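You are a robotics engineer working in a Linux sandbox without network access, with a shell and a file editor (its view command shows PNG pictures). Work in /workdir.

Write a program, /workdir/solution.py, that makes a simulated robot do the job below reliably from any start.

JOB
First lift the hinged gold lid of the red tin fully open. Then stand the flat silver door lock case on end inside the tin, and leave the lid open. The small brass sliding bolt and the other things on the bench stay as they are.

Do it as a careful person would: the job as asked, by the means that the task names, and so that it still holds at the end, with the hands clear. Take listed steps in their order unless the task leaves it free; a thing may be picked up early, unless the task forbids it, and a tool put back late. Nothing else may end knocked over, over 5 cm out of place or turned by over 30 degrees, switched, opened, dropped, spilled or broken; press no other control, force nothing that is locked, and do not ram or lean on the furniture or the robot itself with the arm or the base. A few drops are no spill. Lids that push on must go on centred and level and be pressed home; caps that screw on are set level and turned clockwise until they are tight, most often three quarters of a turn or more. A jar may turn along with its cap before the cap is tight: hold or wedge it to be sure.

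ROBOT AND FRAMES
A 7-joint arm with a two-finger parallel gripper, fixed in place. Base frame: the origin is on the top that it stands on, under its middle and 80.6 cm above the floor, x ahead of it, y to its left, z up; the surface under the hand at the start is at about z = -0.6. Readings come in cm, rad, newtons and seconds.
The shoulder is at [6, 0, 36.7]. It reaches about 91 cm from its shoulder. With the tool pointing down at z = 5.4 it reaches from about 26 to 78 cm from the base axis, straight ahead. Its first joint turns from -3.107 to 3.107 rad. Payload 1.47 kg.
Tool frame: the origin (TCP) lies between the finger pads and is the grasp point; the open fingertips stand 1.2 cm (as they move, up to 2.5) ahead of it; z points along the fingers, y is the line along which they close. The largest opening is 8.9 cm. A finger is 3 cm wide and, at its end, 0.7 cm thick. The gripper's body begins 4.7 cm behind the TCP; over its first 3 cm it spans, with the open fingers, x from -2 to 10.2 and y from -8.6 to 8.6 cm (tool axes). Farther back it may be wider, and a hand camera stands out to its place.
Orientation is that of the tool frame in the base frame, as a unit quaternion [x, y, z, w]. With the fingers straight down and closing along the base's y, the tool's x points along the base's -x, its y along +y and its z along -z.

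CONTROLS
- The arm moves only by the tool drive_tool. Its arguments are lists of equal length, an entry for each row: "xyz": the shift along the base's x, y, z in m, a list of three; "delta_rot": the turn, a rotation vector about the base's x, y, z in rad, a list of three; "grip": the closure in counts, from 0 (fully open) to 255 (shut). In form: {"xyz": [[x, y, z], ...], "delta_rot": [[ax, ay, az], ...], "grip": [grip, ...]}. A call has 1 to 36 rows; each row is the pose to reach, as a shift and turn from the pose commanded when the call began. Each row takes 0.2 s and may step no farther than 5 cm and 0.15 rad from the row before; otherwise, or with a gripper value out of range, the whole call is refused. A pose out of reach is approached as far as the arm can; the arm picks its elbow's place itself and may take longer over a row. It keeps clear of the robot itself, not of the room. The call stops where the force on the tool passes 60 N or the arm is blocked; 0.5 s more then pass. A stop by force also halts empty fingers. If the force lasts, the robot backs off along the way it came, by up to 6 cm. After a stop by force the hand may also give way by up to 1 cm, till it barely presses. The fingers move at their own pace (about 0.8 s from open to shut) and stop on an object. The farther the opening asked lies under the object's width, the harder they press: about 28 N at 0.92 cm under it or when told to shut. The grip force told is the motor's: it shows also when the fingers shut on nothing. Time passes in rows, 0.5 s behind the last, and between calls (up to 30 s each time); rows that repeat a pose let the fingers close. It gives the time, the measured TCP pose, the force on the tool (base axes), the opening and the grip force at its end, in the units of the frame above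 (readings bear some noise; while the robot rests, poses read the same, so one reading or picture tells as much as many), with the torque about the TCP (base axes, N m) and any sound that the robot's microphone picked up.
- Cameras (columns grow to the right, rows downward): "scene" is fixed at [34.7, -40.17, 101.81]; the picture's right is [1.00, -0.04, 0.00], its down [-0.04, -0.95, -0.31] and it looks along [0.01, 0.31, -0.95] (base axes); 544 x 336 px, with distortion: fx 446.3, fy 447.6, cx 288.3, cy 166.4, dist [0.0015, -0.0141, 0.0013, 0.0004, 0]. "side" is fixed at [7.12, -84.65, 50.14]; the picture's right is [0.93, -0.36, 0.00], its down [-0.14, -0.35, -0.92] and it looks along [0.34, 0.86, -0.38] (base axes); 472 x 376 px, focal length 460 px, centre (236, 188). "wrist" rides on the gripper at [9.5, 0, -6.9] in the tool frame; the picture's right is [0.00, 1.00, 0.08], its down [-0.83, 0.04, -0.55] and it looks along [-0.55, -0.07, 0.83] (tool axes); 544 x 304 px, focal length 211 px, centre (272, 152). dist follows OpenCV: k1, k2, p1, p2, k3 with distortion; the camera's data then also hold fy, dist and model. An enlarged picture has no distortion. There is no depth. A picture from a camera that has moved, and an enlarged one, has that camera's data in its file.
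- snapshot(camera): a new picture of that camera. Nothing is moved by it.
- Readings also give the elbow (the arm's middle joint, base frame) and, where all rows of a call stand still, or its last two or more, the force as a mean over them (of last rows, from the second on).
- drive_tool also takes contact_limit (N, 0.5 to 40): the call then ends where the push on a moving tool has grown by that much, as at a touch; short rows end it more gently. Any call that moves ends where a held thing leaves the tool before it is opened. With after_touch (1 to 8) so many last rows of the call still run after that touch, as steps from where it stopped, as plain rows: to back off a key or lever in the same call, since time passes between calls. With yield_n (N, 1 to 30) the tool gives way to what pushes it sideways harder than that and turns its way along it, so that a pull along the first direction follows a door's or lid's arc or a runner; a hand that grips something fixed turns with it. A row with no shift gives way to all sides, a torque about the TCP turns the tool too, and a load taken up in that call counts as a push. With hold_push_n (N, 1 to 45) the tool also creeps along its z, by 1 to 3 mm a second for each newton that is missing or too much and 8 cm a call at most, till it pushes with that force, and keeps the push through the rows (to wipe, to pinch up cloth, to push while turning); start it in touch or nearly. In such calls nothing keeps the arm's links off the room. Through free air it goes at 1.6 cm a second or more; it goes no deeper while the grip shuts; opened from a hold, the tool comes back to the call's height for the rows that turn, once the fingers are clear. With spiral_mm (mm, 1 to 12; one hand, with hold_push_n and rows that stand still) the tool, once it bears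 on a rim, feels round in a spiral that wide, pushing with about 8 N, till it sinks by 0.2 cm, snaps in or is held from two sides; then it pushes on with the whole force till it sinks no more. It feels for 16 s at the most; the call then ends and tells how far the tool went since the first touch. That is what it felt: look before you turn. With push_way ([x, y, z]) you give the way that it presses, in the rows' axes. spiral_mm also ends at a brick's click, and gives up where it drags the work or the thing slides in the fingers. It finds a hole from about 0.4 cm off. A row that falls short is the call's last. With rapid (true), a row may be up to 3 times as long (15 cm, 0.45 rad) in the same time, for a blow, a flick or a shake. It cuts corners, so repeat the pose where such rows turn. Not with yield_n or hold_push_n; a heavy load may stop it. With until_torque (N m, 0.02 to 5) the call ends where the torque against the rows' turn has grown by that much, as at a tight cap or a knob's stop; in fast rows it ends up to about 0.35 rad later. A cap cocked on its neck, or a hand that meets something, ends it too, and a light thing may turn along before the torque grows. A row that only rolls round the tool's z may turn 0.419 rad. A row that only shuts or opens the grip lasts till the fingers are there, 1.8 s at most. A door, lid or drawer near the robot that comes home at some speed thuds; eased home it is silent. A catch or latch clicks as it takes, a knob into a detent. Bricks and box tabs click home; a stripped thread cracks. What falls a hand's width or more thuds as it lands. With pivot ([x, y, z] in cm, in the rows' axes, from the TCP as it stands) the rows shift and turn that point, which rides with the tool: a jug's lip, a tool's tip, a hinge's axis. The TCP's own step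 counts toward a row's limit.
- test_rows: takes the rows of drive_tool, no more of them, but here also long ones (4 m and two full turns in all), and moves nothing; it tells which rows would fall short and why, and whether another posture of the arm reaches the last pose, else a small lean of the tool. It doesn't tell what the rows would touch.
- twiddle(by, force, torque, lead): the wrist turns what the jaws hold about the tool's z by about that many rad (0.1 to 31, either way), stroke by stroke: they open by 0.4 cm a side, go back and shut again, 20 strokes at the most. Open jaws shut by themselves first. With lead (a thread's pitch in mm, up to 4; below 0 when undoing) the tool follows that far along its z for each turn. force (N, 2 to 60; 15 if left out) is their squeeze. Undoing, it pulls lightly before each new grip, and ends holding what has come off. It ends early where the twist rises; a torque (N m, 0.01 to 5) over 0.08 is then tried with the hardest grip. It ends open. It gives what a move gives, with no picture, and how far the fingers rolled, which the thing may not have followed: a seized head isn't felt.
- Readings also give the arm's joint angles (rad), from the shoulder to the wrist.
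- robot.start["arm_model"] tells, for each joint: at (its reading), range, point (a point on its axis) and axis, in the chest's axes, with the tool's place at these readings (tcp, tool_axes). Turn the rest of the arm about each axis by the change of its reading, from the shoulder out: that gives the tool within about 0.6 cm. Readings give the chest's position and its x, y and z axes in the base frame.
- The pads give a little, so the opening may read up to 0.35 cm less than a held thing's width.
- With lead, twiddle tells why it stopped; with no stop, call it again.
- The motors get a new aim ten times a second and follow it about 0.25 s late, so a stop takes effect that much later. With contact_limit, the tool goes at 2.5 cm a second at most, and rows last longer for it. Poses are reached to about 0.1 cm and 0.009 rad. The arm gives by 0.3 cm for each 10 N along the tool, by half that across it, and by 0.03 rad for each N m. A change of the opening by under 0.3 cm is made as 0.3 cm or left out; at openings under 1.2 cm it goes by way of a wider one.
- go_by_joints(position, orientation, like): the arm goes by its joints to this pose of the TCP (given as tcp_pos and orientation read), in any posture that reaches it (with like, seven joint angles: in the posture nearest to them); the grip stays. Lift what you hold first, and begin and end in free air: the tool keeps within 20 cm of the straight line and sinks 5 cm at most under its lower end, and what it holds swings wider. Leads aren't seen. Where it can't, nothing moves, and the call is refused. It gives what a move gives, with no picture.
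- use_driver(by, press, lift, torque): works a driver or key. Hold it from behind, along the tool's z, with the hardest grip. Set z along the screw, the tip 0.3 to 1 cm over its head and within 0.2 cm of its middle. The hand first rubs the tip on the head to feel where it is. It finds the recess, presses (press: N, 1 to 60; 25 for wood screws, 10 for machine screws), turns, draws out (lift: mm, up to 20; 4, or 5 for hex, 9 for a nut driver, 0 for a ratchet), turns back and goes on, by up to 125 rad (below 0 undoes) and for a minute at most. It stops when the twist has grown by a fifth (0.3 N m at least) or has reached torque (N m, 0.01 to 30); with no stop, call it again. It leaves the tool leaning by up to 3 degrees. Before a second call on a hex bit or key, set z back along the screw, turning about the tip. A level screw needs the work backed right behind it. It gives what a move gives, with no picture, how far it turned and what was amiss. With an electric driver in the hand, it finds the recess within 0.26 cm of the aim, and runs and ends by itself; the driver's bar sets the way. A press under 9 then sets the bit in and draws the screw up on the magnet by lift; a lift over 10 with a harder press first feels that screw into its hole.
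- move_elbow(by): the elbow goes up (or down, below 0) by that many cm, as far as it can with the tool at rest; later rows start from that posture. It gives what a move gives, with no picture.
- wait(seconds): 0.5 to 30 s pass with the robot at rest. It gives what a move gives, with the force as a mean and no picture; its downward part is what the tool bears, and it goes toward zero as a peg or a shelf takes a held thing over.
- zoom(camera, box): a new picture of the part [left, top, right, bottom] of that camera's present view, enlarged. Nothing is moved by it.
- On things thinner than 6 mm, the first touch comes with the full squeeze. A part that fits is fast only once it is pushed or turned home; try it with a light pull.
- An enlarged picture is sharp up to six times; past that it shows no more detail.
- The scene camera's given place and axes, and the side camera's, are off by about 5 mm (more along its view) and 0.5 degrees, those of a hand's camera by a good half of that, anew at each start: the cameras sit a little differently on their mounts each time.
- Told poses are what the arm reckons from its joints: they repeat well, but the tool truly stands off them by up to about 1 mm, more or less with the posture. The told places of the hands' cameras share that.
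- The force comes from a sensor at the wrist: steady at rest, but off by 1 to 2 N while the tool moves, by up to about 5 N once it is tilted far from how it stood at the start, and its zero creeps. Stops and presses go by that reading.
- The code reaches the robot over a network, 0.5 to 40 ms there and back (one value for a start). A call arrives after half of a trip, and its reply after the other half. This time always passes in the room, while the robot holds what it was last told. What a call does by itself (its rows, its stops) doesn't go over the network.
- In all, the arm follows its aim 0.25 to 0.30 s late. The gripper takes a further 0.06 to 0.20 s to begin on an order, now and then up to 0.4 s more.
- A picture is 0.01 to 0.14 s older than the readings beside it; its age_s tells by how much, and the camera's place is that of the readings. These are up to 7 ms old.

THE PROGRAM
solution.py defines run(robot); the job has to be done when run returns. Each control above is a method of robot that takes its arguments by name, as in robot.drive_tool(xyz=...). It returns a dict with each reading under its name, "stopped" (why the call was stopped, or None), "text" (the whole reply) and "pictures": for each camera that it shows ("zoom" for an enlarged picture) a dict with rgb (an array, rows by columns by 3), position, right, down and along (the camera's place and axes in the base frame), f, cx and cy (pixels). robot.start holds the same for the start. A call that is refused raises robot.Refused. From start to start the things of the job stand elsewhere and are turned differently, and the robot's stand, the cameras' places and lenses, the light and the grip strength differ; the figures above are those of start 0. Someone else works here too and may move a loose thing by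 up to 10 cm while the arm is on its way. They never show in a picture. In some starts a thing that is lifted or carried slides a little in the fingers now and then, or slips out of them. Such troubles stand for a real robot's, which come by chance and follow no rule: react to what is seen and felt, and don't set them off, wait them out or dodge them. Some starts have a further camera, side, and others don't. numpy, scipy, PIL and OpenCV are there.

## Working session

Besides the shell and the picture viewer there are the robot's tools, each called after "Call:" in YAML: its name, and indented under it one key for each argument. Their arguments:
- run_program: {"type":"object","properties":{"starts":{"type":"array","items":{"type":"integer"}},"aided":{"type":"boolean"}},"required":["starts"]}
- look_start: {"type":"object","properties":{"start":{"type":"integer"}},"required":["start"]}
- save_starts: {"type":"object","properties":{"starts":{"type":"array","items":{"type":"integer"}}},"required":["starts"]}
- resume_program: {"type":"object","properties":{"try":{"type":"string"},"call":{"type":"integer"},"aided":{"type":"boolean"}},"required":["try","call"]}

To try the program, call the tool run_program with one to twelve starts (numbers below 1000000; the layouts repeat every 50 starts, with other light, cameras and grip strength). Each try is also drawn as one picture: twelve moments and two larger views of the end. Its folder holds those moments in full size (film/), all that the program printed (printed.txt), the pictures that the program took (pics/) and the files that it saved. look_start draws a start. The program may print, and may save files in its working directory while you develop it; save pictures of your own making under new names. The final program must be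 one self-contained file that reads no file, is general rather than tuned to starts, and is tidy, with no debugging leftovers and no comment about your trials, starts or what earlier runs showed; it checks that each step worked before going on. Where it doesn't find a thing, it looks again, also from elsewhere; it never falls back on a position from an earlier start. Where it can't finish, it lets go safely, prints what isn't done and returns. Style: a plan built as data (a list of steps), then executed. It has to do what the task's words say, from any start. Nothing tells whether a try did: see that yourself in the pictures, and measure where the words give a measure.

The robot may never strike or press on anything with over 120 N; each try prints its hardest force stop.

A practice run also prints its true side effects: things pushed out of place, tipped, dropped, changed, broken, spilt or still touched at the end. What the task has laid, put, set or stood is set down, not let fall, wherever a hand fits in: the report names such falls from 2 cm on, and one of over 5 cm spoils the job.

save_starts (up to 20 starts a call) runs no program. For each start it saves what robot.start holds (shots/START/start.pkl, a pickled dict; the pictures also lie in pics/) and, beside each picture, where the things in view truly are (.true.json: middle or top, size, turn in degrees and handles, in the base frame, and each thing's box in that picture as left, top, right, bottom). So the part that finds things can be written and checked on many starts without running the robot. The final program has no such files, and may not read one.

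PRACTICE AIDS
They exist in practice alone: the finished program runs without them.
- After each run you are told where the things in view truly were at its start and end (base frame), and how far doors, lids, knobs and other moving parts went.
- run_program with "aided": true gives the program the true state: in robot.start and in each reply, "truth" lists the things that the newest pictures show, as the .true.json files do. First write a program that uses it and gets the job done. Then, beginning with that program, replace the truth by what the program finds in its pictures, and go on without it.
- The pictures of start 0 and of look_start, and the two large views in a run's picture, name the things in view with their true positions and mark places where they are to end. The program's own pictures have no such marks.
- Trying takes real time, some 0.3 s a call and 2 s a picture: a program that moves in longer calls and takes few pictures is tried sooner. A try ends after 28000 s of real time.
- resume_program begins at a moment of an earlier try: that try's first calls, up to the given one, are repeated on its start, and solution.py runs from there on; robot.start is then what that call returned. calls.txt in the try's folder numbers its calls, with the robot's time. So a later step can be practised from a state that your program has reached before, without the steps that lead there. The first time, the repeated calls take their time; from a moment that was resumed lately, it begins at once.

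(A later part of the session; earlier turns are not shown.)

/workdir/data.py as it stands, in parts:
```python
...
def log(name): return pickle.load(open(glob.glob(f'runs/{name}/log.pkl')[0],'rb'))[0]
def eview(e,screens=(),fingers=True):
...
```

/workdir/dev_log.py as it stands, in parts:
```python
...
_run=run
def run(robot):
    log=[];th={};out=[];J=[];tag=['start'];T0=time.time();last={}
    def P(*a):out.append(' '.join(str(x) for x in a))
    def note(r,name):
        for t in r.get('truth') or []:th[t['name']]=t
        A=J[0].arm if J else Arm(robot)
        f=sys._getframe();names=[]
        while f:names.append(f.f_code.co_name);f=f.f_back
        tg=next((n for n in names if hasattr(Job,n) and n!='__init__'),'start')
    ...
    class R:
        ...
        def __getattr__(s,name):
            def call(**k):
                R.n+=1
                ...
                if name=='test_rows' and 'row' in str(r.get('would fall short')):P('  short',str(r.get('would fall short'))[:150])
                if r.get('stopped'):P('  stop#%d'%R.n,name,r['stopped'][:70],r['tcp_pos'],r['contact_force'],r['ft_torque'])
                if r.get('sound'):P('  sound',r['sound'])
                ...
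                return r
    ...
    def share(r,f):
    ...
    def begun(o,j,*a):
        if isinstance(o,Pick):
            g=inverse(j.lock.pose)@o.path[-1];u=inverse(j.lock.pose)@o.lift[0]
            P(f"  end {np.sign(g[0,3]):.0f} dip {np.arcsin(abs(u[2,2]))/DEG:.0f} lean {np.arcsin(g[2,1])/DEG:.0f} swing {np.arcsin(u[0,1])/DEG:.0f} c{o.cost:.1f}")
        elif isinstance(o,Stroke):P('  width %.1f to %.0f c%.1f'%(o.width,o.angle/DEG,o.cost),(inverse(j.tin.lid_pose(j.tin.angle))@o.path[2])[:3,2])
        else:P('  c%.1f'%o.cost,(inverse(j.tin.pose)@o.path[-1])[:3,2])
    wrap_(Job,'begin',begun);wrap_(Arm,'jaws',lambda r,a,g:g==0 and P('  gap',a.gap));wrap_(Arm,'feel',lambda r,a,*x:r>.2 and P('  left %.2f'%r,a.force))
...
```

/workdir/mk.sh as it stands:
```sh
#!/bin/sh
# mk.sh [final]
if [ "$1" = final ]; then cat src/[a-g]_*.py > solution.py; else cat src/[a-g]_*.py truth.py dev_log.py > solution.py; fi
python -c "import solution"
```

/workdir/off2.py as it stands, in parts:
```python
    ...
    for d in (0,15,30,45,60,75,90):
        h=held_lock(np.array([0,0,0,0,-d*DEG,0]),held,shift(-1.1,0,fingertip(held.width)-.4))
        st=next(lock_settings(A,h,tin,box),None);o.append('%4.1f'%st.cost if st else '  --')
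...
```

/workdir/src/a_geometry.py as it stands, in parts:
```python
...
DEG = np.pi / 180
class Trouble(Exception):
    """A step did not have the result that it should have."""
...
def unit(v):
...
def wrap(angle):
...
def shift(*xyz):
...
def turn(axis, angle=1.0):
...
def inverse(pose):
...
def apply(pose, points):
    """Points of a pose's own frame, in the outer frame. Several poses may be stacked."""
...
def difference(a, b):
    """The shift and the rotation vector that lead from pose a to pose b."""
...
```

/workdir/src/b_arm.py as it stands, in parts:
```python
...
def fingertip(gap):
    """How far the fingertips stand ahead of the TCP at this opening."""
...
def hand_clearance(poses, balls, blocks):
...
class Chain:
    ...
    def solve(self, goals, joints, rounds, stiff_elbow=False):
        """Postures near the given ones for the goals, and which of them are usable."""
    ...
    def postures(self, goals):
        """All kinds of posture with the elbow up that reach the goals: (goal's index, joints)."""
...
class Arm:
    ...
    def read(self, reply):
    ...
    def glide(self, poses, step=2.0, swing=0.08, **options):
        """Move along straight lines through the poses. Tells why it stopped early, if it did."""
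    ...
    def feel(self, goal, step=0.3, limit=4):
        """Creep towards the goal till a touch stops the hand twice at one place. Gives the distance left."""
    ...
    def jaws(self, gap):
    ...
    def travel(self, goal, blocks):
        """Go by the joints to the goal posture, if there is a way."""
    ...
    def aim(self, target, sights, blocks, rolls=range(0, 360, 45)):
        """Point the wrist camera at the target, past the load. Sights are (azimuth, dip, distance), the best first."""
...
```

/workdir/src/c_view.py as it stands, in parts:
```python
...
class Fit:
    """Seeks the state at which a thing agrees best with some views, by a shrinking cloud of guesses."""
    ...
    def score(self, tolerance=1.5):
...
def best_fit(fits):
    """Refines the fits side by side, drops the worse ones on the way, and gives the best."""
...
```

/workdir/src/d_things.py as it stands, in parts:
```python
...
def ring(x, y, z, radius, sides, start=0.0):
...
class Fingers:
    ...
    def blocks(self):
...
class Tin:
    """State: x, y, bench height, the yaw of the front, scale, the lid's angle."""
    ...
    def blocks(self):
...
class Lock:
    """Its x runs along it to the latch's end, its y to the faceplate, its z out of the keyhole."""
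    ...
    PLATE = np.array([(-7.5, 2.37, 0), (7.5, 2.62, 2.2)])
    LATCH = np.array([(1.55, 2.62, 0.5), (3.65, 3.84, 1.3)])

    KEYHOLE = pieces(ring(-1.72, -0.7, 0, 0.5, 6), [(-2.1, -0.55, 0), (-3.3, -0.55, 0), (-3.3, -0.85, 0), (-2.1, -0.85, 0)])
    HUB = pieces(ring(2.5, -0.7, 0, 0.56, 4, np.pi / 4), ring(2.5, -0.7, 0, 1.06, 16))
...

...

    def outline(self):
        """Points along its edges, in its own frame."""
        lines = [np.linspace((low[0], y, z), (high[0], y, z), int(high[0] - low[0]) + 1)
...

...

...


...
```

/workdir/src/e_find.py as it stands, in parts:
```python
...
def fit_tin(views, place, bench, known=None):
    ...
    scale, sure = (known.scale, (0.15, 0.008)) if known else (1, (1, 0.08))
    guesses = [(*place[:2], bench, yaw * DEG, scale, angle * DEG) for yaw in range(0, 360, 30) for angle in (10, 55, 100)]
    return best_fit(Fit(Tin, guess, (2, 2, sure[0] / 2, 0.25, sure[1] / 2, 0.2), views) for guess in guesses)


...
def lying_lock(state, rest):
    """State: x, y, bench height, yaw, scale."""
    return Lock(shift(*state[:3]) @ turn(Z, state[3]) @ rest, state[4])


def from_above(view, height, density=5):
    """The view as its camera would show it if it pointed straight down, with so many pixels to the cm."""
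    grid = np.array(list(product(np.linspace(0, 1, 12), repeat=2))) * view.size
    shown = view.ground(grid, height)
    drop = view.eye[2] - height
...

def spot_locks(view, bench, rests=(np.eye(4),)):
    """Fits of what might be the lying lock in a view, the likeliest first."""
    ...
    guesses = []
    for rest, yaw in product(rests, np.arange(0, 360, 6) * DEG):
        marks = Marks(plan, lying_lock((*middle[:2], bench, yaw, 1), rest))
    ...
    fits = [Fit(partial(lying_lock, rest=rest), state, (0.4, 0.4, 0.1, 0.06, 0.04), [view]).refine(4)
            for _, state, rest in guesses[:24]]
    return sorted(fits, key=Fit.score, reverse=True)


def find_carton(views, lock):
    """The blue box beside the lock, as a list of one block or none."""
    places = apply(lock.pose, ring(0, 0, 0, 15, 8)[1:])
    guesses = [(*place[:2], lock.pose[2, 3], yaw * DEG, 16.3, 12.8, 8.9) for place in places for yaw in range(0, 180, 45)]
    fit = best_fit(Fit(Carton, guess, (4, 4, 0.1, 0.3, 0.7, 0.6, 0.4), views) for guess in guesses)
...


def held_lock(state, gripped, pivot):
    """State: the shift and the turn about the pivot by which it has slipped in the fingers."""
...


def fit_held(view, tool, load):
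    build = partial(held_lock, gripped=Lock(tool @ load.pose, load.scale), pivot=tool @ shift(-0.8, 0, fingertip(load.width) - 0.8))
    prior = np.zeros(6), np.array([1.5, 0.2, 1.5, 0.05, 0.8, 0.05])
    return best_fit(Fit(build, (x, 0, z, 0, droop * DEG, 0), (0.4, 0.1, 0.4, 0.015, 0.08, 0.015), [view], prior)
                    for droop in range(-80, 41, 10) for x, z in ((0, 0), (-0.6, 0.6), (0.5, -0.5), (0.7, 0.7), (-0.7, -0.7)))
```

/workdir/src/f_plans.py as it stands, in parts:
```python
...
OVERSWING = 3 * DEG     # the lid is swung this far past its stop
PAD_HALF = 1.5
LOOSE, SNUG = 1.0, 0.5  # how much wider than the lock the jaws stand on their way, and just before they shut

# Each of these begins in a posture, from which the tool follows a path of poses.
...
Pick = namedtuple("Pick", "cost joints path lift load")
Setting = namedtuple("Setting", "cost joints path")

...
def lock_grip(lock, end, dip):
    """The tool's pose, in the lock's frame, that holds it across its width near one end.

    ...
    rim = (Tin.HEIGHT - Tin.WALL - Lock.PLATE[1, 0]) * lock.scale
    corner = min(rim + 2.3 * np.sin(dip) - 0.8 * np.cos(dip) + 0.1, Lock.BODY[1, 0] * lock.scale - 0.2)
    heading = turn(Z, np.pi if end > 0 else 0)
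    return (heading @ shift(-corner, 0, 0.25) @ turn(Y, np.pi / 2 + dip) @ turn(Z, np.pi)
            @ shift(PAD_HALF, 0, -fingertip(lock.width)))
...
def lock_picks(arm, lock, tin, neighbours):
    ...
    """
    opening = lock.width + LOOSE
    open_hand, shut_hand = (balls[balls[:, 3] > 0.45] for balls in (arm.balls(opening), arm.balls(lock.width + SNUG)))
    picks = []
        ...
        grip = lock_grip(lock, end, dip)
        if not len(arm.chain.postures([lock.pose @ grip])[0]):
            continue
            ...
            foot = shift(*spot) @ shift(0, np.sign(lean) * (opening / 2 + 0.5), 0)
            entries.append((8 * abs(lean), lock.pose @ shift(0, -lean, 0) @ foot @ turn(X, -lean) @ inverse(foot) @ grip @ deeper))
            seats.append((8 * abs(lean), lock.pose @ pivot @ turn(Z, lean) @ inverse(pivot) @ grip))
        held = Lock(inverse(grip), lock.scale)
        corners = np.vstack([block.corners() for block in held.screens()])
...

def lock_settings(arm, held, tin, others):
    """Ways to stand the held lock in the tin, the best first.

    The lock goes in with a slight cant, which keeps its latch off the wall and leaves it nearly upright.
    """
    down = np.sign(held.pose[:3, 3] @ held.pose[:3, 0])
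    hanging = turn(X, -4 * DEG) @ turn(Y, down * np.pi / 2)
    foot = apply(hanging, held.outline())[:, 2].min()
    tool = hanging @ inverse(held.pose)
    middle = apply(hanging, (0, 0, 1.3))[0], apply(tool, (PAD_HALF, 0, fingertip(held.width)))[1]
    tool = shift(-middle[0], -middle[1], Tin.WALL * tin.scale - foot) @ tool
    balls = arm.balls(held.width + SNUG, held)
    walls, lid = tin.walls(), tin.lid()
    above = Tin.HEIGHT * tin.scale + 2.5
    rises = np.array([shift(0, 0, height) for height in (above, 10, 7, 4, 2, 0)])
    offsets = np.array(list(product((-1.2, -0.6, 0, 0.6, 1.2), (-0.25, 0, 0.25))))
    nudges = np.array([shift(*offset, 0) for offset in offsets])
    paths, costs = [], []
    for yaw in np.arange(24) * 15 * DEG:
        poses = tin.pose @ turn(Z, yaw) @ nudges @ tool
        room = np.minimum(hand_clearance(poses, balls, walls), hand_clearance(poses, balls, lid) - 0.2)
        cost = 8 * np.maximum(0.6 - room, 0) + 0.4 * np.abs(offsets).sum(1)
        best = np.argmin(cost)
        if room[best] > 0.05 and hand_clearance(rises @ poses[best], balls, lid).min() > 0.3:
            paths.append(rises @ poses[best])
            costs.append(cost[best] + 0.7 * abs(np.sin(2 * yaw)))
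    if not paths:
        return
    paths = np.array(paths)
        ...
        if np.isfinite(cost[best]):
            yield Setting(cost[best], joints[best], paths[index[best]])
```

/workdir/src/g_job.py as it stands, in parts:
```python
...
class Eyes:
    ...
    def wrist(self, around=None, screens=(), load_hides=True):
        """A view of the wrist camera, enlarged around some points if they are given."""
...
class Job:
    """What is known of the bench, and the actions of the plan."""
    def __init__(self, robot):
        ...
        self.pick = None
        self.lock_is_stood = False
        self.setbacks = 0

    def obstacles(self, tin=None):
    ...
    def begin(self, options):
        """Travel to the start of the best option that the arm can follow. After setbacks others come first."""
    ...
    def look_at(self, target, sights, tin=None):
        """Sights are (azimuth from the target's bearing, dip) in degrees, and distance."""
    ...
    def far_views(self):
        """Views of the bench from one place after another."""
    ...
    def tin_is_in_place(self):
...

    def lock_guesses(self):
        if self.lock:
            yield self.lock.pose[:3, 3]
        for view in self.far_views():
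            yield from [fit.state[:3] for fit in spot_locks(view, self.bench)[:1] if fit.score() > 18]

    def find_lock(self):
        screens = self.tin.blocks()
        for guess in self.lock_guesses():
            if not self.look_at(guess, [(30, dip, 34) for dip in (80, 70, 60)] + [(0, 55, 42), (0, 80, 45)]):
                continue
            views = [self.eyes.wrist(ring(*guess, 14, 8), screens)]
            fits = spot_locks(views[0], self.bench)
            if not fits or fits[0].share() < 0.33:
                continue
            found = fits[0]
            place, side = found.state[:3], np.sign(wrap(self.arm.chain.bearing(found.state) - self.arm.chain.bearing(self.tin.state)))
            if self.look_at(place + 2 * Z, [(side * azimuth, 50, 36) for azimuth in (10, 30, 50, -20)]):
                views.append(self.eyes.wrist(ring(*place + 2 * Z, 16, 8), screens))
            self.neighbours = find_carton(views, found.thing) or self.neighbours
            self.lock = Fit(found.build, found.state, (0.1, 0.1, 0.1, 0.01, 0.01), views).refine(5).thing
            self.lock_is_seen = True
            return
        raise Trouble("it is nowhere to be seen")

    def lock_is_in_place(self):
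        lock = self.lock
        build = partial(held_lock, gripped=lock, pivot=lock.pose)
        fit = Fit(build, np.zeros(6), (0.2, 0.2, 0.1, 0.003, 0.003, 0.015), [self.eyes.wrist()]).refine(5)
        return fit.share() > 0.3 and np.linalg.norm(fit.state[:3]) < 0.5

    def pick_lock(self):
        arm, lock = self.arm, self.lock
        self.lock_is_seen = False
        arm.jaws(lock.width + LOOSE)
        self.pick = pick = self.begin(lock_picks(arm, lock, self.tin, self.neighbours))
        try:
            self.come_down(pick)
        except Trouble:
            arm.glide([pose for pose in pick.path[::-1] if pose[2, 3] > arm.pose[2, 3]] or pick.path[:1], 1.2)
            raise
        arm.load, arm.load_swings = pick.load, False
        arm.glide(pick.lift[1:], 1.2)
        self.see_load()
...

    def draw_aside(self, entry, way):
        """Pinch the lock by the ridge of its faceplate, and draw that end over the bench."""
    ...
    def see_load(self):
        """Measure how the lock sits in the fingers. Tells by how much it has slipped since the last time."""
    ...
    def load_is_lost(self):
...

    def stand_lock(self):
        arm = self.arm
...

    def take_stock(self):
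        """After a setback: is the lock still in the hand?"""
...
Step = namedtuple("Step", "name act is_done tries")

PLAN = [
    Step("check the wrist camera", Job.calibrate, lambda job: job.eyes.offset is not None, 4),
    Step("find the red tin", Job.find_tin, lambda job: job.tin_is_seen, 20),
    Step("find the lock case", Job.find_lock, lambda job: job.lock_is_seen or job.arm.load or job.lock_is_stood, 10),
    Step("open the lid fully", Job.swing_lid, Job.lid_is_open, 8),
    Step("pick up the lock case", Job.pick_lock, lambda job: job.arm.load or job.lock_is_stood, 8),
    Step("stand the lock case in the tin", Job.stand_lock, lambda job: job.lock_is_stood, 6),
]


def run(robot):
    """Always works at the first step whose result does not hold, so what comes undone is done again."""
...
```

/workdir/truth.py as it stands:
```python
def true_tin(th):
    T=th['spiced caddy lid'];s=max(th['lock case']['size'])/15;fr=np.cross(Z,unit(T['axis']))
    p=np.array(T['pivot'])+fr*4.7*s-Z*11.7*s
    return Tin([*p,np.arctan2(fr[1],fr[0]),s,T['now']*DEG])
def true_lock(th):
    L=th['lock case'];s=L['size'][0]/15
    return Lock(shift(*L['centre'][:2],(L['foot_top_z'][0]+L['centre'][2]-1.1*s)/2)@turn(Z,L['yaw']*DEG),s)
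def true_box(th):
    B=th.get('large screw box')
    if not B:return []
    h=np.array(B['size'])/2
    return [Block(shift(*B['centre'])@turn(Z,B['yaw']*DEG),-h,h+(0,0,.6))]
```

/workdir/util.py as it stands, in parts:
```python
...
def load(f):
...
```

```bash
cd /workdir && cp -r src src_v2 && cat > ed.py <<'E'
import glob
def rep(a,b,n=1):
    hit=[f for f in glob.glob('src/*.py') if a in open(f).read()]
    assert len(hit)==1,(hit,a[:70])
    s=open(hit[0]).read();assert s.count(a)==n,(s.count(a),a[:70])
    open(hit[0],'w').write(s.replace(a,b))
def span(a,z,b):
    "replace from a up to (not including) z; z=None: to the end"
    hit=[f for f in glob.glob('src/*.py') if a in open(f).read()]
    assert len(hit)==1,(hit,a[:70])
    s=open(hit[0]).read();assert s.count(a)==1,a
    i=s.index(a);j=len(s) if z is None else s.index(z,i+1)
    open(hit[0],'w').write(s[:i]+b+s[j:])
E
cat > /tmp/e.py <<'E'
from ed import *
rep('''    def outline(self):
        """Points along''','''    def middle(self):
        return apply(self.pose, self.BODY.mean(0) * self.scale)

    def underside(self):
        """The frame of the face on which it lies, with z upwards."""
        if self.pose[2, 2] > 0:
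            return self.pose
        return self.pose @ shift(0, 0, self.BODY[1, 2] * self.scale) @ turn(Y, np.pi)

    def outline(self):
        """Points along''')
rep('''    LATCH = np.array([(1.55, 2.62, 0.5), (3.65, 3.84, 1.3)])
''','''    LATCH = np.array([(1.55, 2.62, 0.5), (3.65, 3.84, 1.3)])
    RESTS = [np.eye(4), shift(0, 0, 1.82) @ turn(X, 8.6 * DEG) @ turn(Y, np.pi)]
''')
rep('''    """State: x, y, bench height, yaw, scale."""
    return Lock(shift(*state[:3]) @ turn(Z, state[3]) @ rest, state[4])
''','''    """State: x, y, bench height, yaw, scale."""
    return Lock(shift(*state[:3]) @ turn(Z, state[3]) @ rest, state[4])


def moved_lock(state, lock, pivot):
    """State: a shift, and a turn about the pivot."""
    return Lock(pivot @ shift(*state[:3]) @ turn(state[3:]) @ inverse(pivot) @ lock.pose, lock.scale)
''')
rep("def spot_locks(view, bench, rests=(np.eye(4),)):","def spot_locks(view, bench):")
rep("product(rests, np","product(Lock.RESTS, np")
rep("guesses[:24]","guesses[:32]")
span("def held_lock(","    prior = np.zeros(6)",'''def fit_standing(views, tin, end):
    """The best fit of the lock standing in the tin with this end up."""
    upright = turn(Y, -end * np.pi / 2) @ shift(*Lock.BODY[1] * (-end, 0, -0.5) * tin.scale)
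    mouth = tin.pose @ shift(0, 0, 12.7 * tin.scale)
    prior = np.zeros(6), np.array([3, 3, 0.7, 0.4, 0.4, 1])
    return best_fit(Fit(partial(moved_lock, lock=Lock(mouth @ turn(Z, yaw * DEG) @ upright, tin.scale), pivot=mouth),
                        (x, y, 0, -y / 10, x / 10, 0), (1, 1, 0.4, 0.1, 0.1, 0.25), views, prior)
                    for yaw in range(0, 360, 45) for x, y, _ in [(0, 0, 0), *ring(0, 0, 0, 2.3, 6)[1:]])


def fit_propped(views, lock):
    """The best fit near a lying lock's pose if it may rest on other things."""
    build = partial(moved_lock, lock=lock, pivot=lock.underside())
    prior = np.zeros(6), np.array([3, 3, 1.5, 0.3, 0.3, 0.5])
    return best_fit(Fit(build, (0, 0, abs(roll) + 5 * abs(pitch), roll, pitch, 0), (0.5, 0.5, 0.5, 0.08, 0.06, 0.06), views, prior)
                    for roll in (-0.3, 0, 0.3) for pitch in (-0.25, -0.1, 0, 0.1, 0.25))


def fit_held(view, tool, load):
    """The best fit of the held lock, however it has slid or swung in the fingers."""
    pads = tool @ shift(-0.8, 0, fingertip(load.width) - 0.8)
    build = partial(moved_lock, lock=Lock(tool @ load.pose, load.scale), pivot=pads)
''')
rep("build = partial(held_lock, gripped=lock, pivot=lock.pose)","build = partial(moved_lock, lock=lock, pivot=lock.pose)")
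rep("((0, 0), (-0.6, 0.6), (0.5, -0.5), (0.7, 0.7), (-0.7, -0.7))","((0, 0), (-0.6, 0.6), (0.7, 0.7), (1.2, 1.4), (-0.6, -0.6))")
# deeper grip
rep('''    """The tool's pose, in the lock's frame, that holds it across its width near one end.''','''    """The tool's pose, in the frame of the lock's underside, that holds it across its width near one end.''')
rep("0.8 * np.cos(dip) + 0.1, Lock.BODY[1, 0] * lock.scale - 0.2)","0.8 * np.cos(dip) - 0.7, Lock.BODY[1, 0] * lock.scale - 0.5)")
rep("shift(-corner, 0, 0.25)","shift(-corner, 0, HOVER)")
rep("PAD_HALF = 1.5\n","PAD_HALF = 1.5\nHOVER = 0.2             # how high over the bench the fingers shut\n")
rep('''    opening = lock.width + LOOSE
    open_hand''','''    opening, frame = lock.width + LOOSE, lock.underside()
    open_hand''')
rep("postures([lock.pose @ grip])","postures([frame @ grip])")
rep("lock.pose @ shift(0, -lean, 0)","frame @ shift(0, -lean, 0)")
rep("lock.pose @ pivot @ turn(Z, lean)","frame @ pivot @ turn(Z, lean)")
rep("held = Lock(inverse(grip), lock.scale)","held = Lock(inverse(frame @ grip) @ lock.pose, lock.scale)")
rep('Setting = namedtuple("Setting", "cost joints path")','Setting = namedtuple("Setting", "cost joints path short")')
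span('''    The lock goes in with a slight cant''',"    if not paths:",'''    The lock goes in with a slight cant, which keeps its latch off the wall and leaves it nearly upright.
    Where the fingers would jam in the tin's mouth, the path ends a little short of its floor.
    """
    hanging = turn(X, -4 * DEG) @ turn(Y, -held_end(held) * np.pi / 2)
    foot = apply(hanging, held.outline())[:, 2].min()
    tool = hanging @ inverse(held.pose)
    middle = apply(hanging, (0, 0, 1))[0], apply(tool, (PAD_HALF, 0, fingertip(held.width)))[1]
    tool = shift(-middle[0], -middle[1], Tin.WALL * tin.scale - foot) @ tool
    balls = arm.balls(held.width + SNUG, held)
    walls, lid = tin.walls(), tin.lid()
    above = Tin.HEIGHT * tin.scale + 2.5
    rises = np.array([shift(0, 0, height) for height in (above, 10, 7, 4, 2, 0)])
    offsets = np.array(list(product(np.linspace(-1.2, 1.2, 7), (-0.25, 0, 0.25), (0, 0.5, 1, 1.5))))
    nudges = np.array([shift(*offset) for offset in offsets])
    paths, costs, shorts = [], [], []
    for yaw in np.arange(24) * 15 * DEG:
        poses = tin.pose @ turn(Z, yaw) @ nudges @ tool
        room = np.minimum(hand_clearance(poses, balls, walls), hand_clearance(poses, balls, lid) - 0.2)
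        cost = np.where(room > 0.1, 8 * np.maximum(0.6 - room, 0), np.inf) + np.abs(offsets) @ (0.4, 0.4, 5)
        best = np.argmin(cost)
        if np.isfinite(cost[best]) and hand_clearance(rises @ poses[best], balls, lid).min() > 0.3:
            paths.append(rises @ poses[best])
            costs.append(cost[best] + 0.7 * abs(np.sin(2 * yaw)))
            shorts.append(offsets[best, 2])
''')
rep("yield Setting(cost[best], joints[best], paths[index[best]])","yield Setting(cost[best], joints[best], paths[index[best]], shorts[index[best]])")
rep('''def lock_settings(arm''','''def held_end(held):
    """Which end of a lock, posed in the tool frame, is in the fingers."""
    return -np.sign(held.pose[:3, 3] @ held.pose[:3, 0])


def lock_settings(arm''')
# job
rep('''        self.lock_is_stood = False
''','')
span("    def lock_guesses(self):","    def lock_is_in_place",'''    def lock_guesses(self):
        if self.lock:
            yield np.append(self.lock.middle()[:2], self.bench)
        for view in self.far_views():
            yield from [fit.state[:3] for fit in spot_locks(view, self.bench)[:1] if fit.score() > 18]

    def lock_is_by_tin(self, distance):
        return self.lock is not None and np.linalg.norm(self.lock.middle()[:2] - self.tin.state[:2]) < distance

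    def lock_stands_in_tin(self):
        return self.lock_is_seen and self.lock_is_by_tin(Tin.HALF) and abs(self.lock.pose[2, 0]) > np.cos(40 * DEG)

    def find_lock(self):
        lock = (self.pick and self.lock_is_by_tin(12) and self.seek_lock_in_tin()) or self.seek_lock_on_bench()
        if lock is None:
            raise Trouble("it is nowhere to be seen")
        self.lock, self.lock_is_seen = lock, True

    def seek_lock_in_tin(self):
        tin, views = self.tin, []
        mouth = apply(tin.pose, Tin.HEIGHT * tin.scale * Z)
        for side in (1, -1, 0.3):
            sights = [(tin.state[3] + np.pi + side * azimuth * DEG, dip * DEG, 26)
                      for azimuth, dip in ((35, 60), (70, 60), (50, 80), (100, 60), (130, 65), (160, 70))]
            if self.arm.aim(mouth, sights, self.obstacles()):
                views.append(self.eyes.wrist(ring(*mouth, 8, 8), tin.walls() + tin.lid()))
            if len(views) > 1:
                fit = fit_standing(views, tin, held_end(self.pick.load))
                if fit.share() > 0.33:
                    return fit.thing
        return None

    def seek_lock_on_bench(self):
        screens, bearing = self.tin.blocks(), self.arm.chain.bearing
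        for guess in self.lock_guesses():
            if not self.look_at(guess, [(30, dip, 34) for dip in (80, 70, 60)] + [(0, 55, 42), (0, 80, 45)]):
                continue
            views = [self.eyes.wrist(ring(*guess, 14, 8), screens)]
            fits = spot_locks(views[0], self.bench)
            if not fits or fits[0].share() < 0.25:
                continue
            place = fits[0].thing.middle()
            side = np.sign(wrap(bearing(place) - bearing(self.tin.state)))
            if self.look_at(place, [(side * azimuth, 50, 36) for azimuth in (10, 30, 50, -20)]):
                views.append(self.eyes.wrist(ring(*place, 16, 8), screens))
            flat = best_fit(Fit(fit.build, fit.state, (0.2, 0.2, 0.1, 0.02, 0.01), views) for fit in fits[:6])
            propped = fit_propped(views, Lock(flat.thing.pose, self.tin.scale))
            fit = propped if propped.score() > 1.15 * flat.score() else flat
            if fit.share() > 0.33:
                self.neighbours = find_carton(views, fit.thing, self.bench) or self.neighbours
                return fit.thing
        return None

''')
rep("def find_carton(views, lock):","def find_carton(views, lock, bench):")
rep("(*place[:2], lock.pose[2, 3], yaw","(*place[:2], bench, yaw")
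span("        arm.glide(pick.lift[1:], 1.2)","    def draw_aside",'''        arm.glide(pick.lift[1:], 0.8)
        self.see_load()
        if arm.load_swings:
            arm.glide([shift(0, 0, 8) @ arm.pose], 0.8)
            self.let_swing()

    def let_swing(self):
        """A lock that hangs in line with the fingers may ask too much reach. It swings on if the hand is tilted."""
        arm = self.arm
        while arm.pose[2, 2] < -0.4 and not any(lock_settings(arm, arm.load, self.tin, self.neighbours)):
            tilted = arm.pose @ turn(Y, 20 * DEG)
            if hand_clearance(tilted, arm.balls(), self.tin.blocks()) < 1 or arm.glide([tilted], swing=0.04):
                break
            self.see_load()

    def come_down(self, pick):
        """Go down a pick's path till the fingers touch the bench, make sure that the lock is there, and grip it."""
        arm, lock = self.arm, self.lock
        entry, seat, frame = pick.path[-1], pick.lift[0], lock.underside()
        if arm.glide(pick.path[1:-2], 0.5, contact_limit=6) or not self.lock_is_in_place():
            raise Trouble("the lock case is not where it was")
        free = arm.torque
        if arm.feel(pick.path[-2]) > 0.3 or arm.feel(shift(0, 0, -HOVER - 0.4) @ entry, 0.15) > 0.75:
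            blocked = np.sign((arm.torque - free) @ frame[:3, 0])
            if self.lock_is_in_place():
                self.draw_aside(entry, -1.4 * blocked * frame[:3, 1])
            raise Trouble("a finger came down on something")
        correction = shift(0, 0, arm.pose[2, 3] + HOVER - entry[2, 3])
        arm.glide([correction @ entry])
        if not self.lock_is_in_place():
            raise Trouble("the lock case is not where it was")
        if np.linalg.norm(difference(entry, seat)[1]) > DEG:
            arm.jaws(lock.width + SNUG)
            arm.feel(correction @ seat, limit=8)
        arm.jaws(0)
        if abs(arm.gap - lock.width) > 0.5:
            arm.jaws(lock.width + LOOSE)
            raise Trouble("the fingers missed the lock case")

''')
span("    def stand_lock(self):","    def take_stock",'''    def carry_lock(self):
        """Bring the lock over the tin, anew if it has slipped on the way. Gives the way to go on."""
        for _ in range(5):
            setting = self.begin(lock_settings(self.arm, self.arm.load, self.tin, self.neighbours))
            if self.see_load() < 0.5:
                return setting
            self.arm.load_swings = False
        raise Trouble("the lock case keeps slipping")

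    def stand_lock(self):
        arm = self.arm
        if self.setbacks % 4 == 3:
            self.put_back()
            raise Trouble("the lock case needs a new grip")
        setting = self.carry_lock()
        above, seat = setting.path[[0, -1]]
        self.tin_is_seen = False
        try:
            if not self.tin_is_in_place() and not self.setbacks:
                raise Trouble("the tin is not where it was")
            if arm.feel(shift(0, 0, 1) @ seat, limit=3) > 0.3 + self.setbacks / 2 or not self.tin_is_in_place():
                raise Trouble("the lock case did not go into the tin")
            arm.feel(shift(0, 0, 0 if setting.short else -0.6) @ seat, 0.08, limit=3)
            if self.load_is_lost():
                raise Trouble("the lock case slipped out")
        except Trouble:
            arm.glide([above], 0.8)
            raise
        self.let_go()
        arm.glide([shift(0, 0, 5) @ arm.pose], 0.5)
        arm.glide([above])

    def let_go(self):
        arm = self.arm
        arm.jaws(arm.gap + SNUG)
        self.lock, arm.load = Lock(arm.pose @ arm.load.pose, arm.load.scale), None

    def put_back(self):
        """Lay a held lock down where it was picked up. One that hangs down is laid over about its lower end."""
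        arm, pick = self.arm, self.pick
        if arm.load is None:
            return
        ahead = unit(pick.lift[0, :3, 2] * (1, 1, 0))
        droops = np.linspace(np.clip(difference(arm.load.pose, pick.load.pose)[1] @ Y, 0, np.pi / 2), 0, 6)
        arc = [shift(*11.5 * arm.load.scale * ((1 - np.cos(droop)) * ahead + np.sin(droop) * Z)) for droop in droops]
        path = [*arc[0] @ pick.lift[::-1], *arc @ pick.lift[0]]
        if arm.travel(arm.chain.solve(path[0][None], pick.joints[None], 10)[0][0], self.obstacles()):
            arm.glide(path, 0.4, contact_limit=10)
        arm.feel(shift(0, 0, self.bench - arm.pose[2, 3]) @ arm.pose, 0.15)
        self.let_go()
        arm.glide(shift(*difference(pick.lift[0], arm.pose)[0]) @ pick.lift, 0.5, contact_limit=10)

''')
span("PLAN = [","def run(",'''PLAN = [
    Step("check the wrist camera", Job.calibrate, lambda job: job.eyes.offset is not None, 4),
    Step("find the red tin", Job.find_tin, lambda job: job.tin_is_seen, 20),
    Step("find the lock case", Job.find_lock, lambda job: job.lock_is_seen or job.arm.load, 16),
    Step("open the lid fully", Job.swing_lid, Job.lid_is_open, 8),
    Step("pick up the lock case", Job.pick_lock, lambda job: job.arm.load or job.lock_stands_in_tin(), 12),
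    Step("stand the lock case in the tin", Job.stand_lock, Job.lock_stands_in_tin, 10),
]


''')
E
python /tmp/e.py 2>&1 | tail -3 || true; PYTHONPATH=. python /tmp/e.py; sed -i 's/held_lock/moved_lock/' off2.py
python - <<'E'
s=open('/workdir/dev_log.py').read()
s=s.replace("inverse(j.lock.pose)","inverse(j.lock.underside())").replace("else:P('  c%.1f'%o.cost,","else:P('  c%.1f short %.1f'%(o.cost,o.short),").replace("r['stopped'][:70]","r['stopped'].replace('the force on the tool changed by as much as was asked','TOUCH'+' '*70)[8:90].strip()")
open('/workdir/dev_log.py','w').write(s)
E
./mk.sh; python off2.py 27 37 0; python off1.py 27 0 11 38
```

```text
27 tin 80 lock 80  4.0  4.0   --   --   --  1.5  1.3
37 tin 76 lock 81  5.6  4.4  3.5   --  2.4  1.2  0.6
0 tin 41 lock 58  4.6  2.8  2.5  0.7  2.4  0.6  0.6
27 box end -1 dip 50 lean -14 swing 10 slant 0 0 c8.7 39 1.8
0 box end -1 dip 45 lean -8 swing 4 slant 0 0 c7.7 38 1.8
11 box end -1 dip 45 lean -10 swing 6 slant 0 0 c8.5 46 1.9
38 box end -1 dip 45 lean 0 swing 0 slant 0 0 c4.2 56 1.9Traceback (most recent call last):
  File "/tmp/e.py", line 28, in <module>
    rep("def spot_locks(view, bench, rests=(np.eye(4),)):","def spot_locks(view, bench):")
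    ~~~^^^^^^^^^^^^^^^^^^^^^^^^^^^^^^^^^^^^^^^^^^^^^^^^^^^^^^^^^^^^^^^^^^^^^^^^^^^^^^^^^^^
  File "/workdir/ed.py", line 4, in rep
    assert len(hit)==1,(hit,a[:70])
           ^^^^^^^^^^^
AssertionError: ([], 'def spot_locks(view, bench, rests=(np.eye(4),)):')
```

```bash
cd /workdir && cp src_v2/* src/ && python /tmp/e.py && ./mk.sh && grep -c "def middle" src/d_things.py && python - <<'E'
exec(open('data.py').read())
L=Lock(Lock.RESTS[1],1);P=apply(L.pose,L.outline());print(P[P[:,1]<0,2].min(),P[P[:,1]>0,2].min())
# standing check, offline
for name,idx in (('011_start1',(28,29)),('011_start1',(18,19)),('011_start1',(14,15)),('011_start27',(12,13))):
    l=log(name);tin=true_tin(l[idx[0]]['th']);tin=Tin(tin.state+[0,0,.2,0,0,0]);t=time.time()
    vs=[eview(l[i],tin.walls()+tin.lid()) for i in idx];f=fit_standing(vs,tin,-1)
    print(name,idx,f.share(),f.score(),f.state,f.thing.middle(),time.time()-t)
E
```

```text
1
-0.0024886454718038298 -0.0008652743418222641
011_start1 (28, 29) 0.41194491517833376 22.729775190052965 [-0.31 -1.73 -0.45  0.25  0.06 -0.  ] [ 12.97 -52.62   6.86] 0.730823278427124
011_start1 (18, 19) 0.09042961061052794 3.8166266002866167 [-0.96  2.14 -0.46 -0.22 -0.08  0.23] [ 12.54 -54.61   6.83] 0.7277960777282715
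011_start1 (14, 15) 0.3153404508741931 11.076590024988205 [-0.35  3.74 -0.16 -0.06 -0.11 -0.31] [ 11.74 -56.81   7.03] 0.6945548057556152
011_start27 (12, 13) 0.2639362820977014 13.36945267788533 [-1.72 -4.31 -0.16  0.08 -0.2  -0.09] [ 71.62 -38.88   6.76] 0.7285215854644775
```

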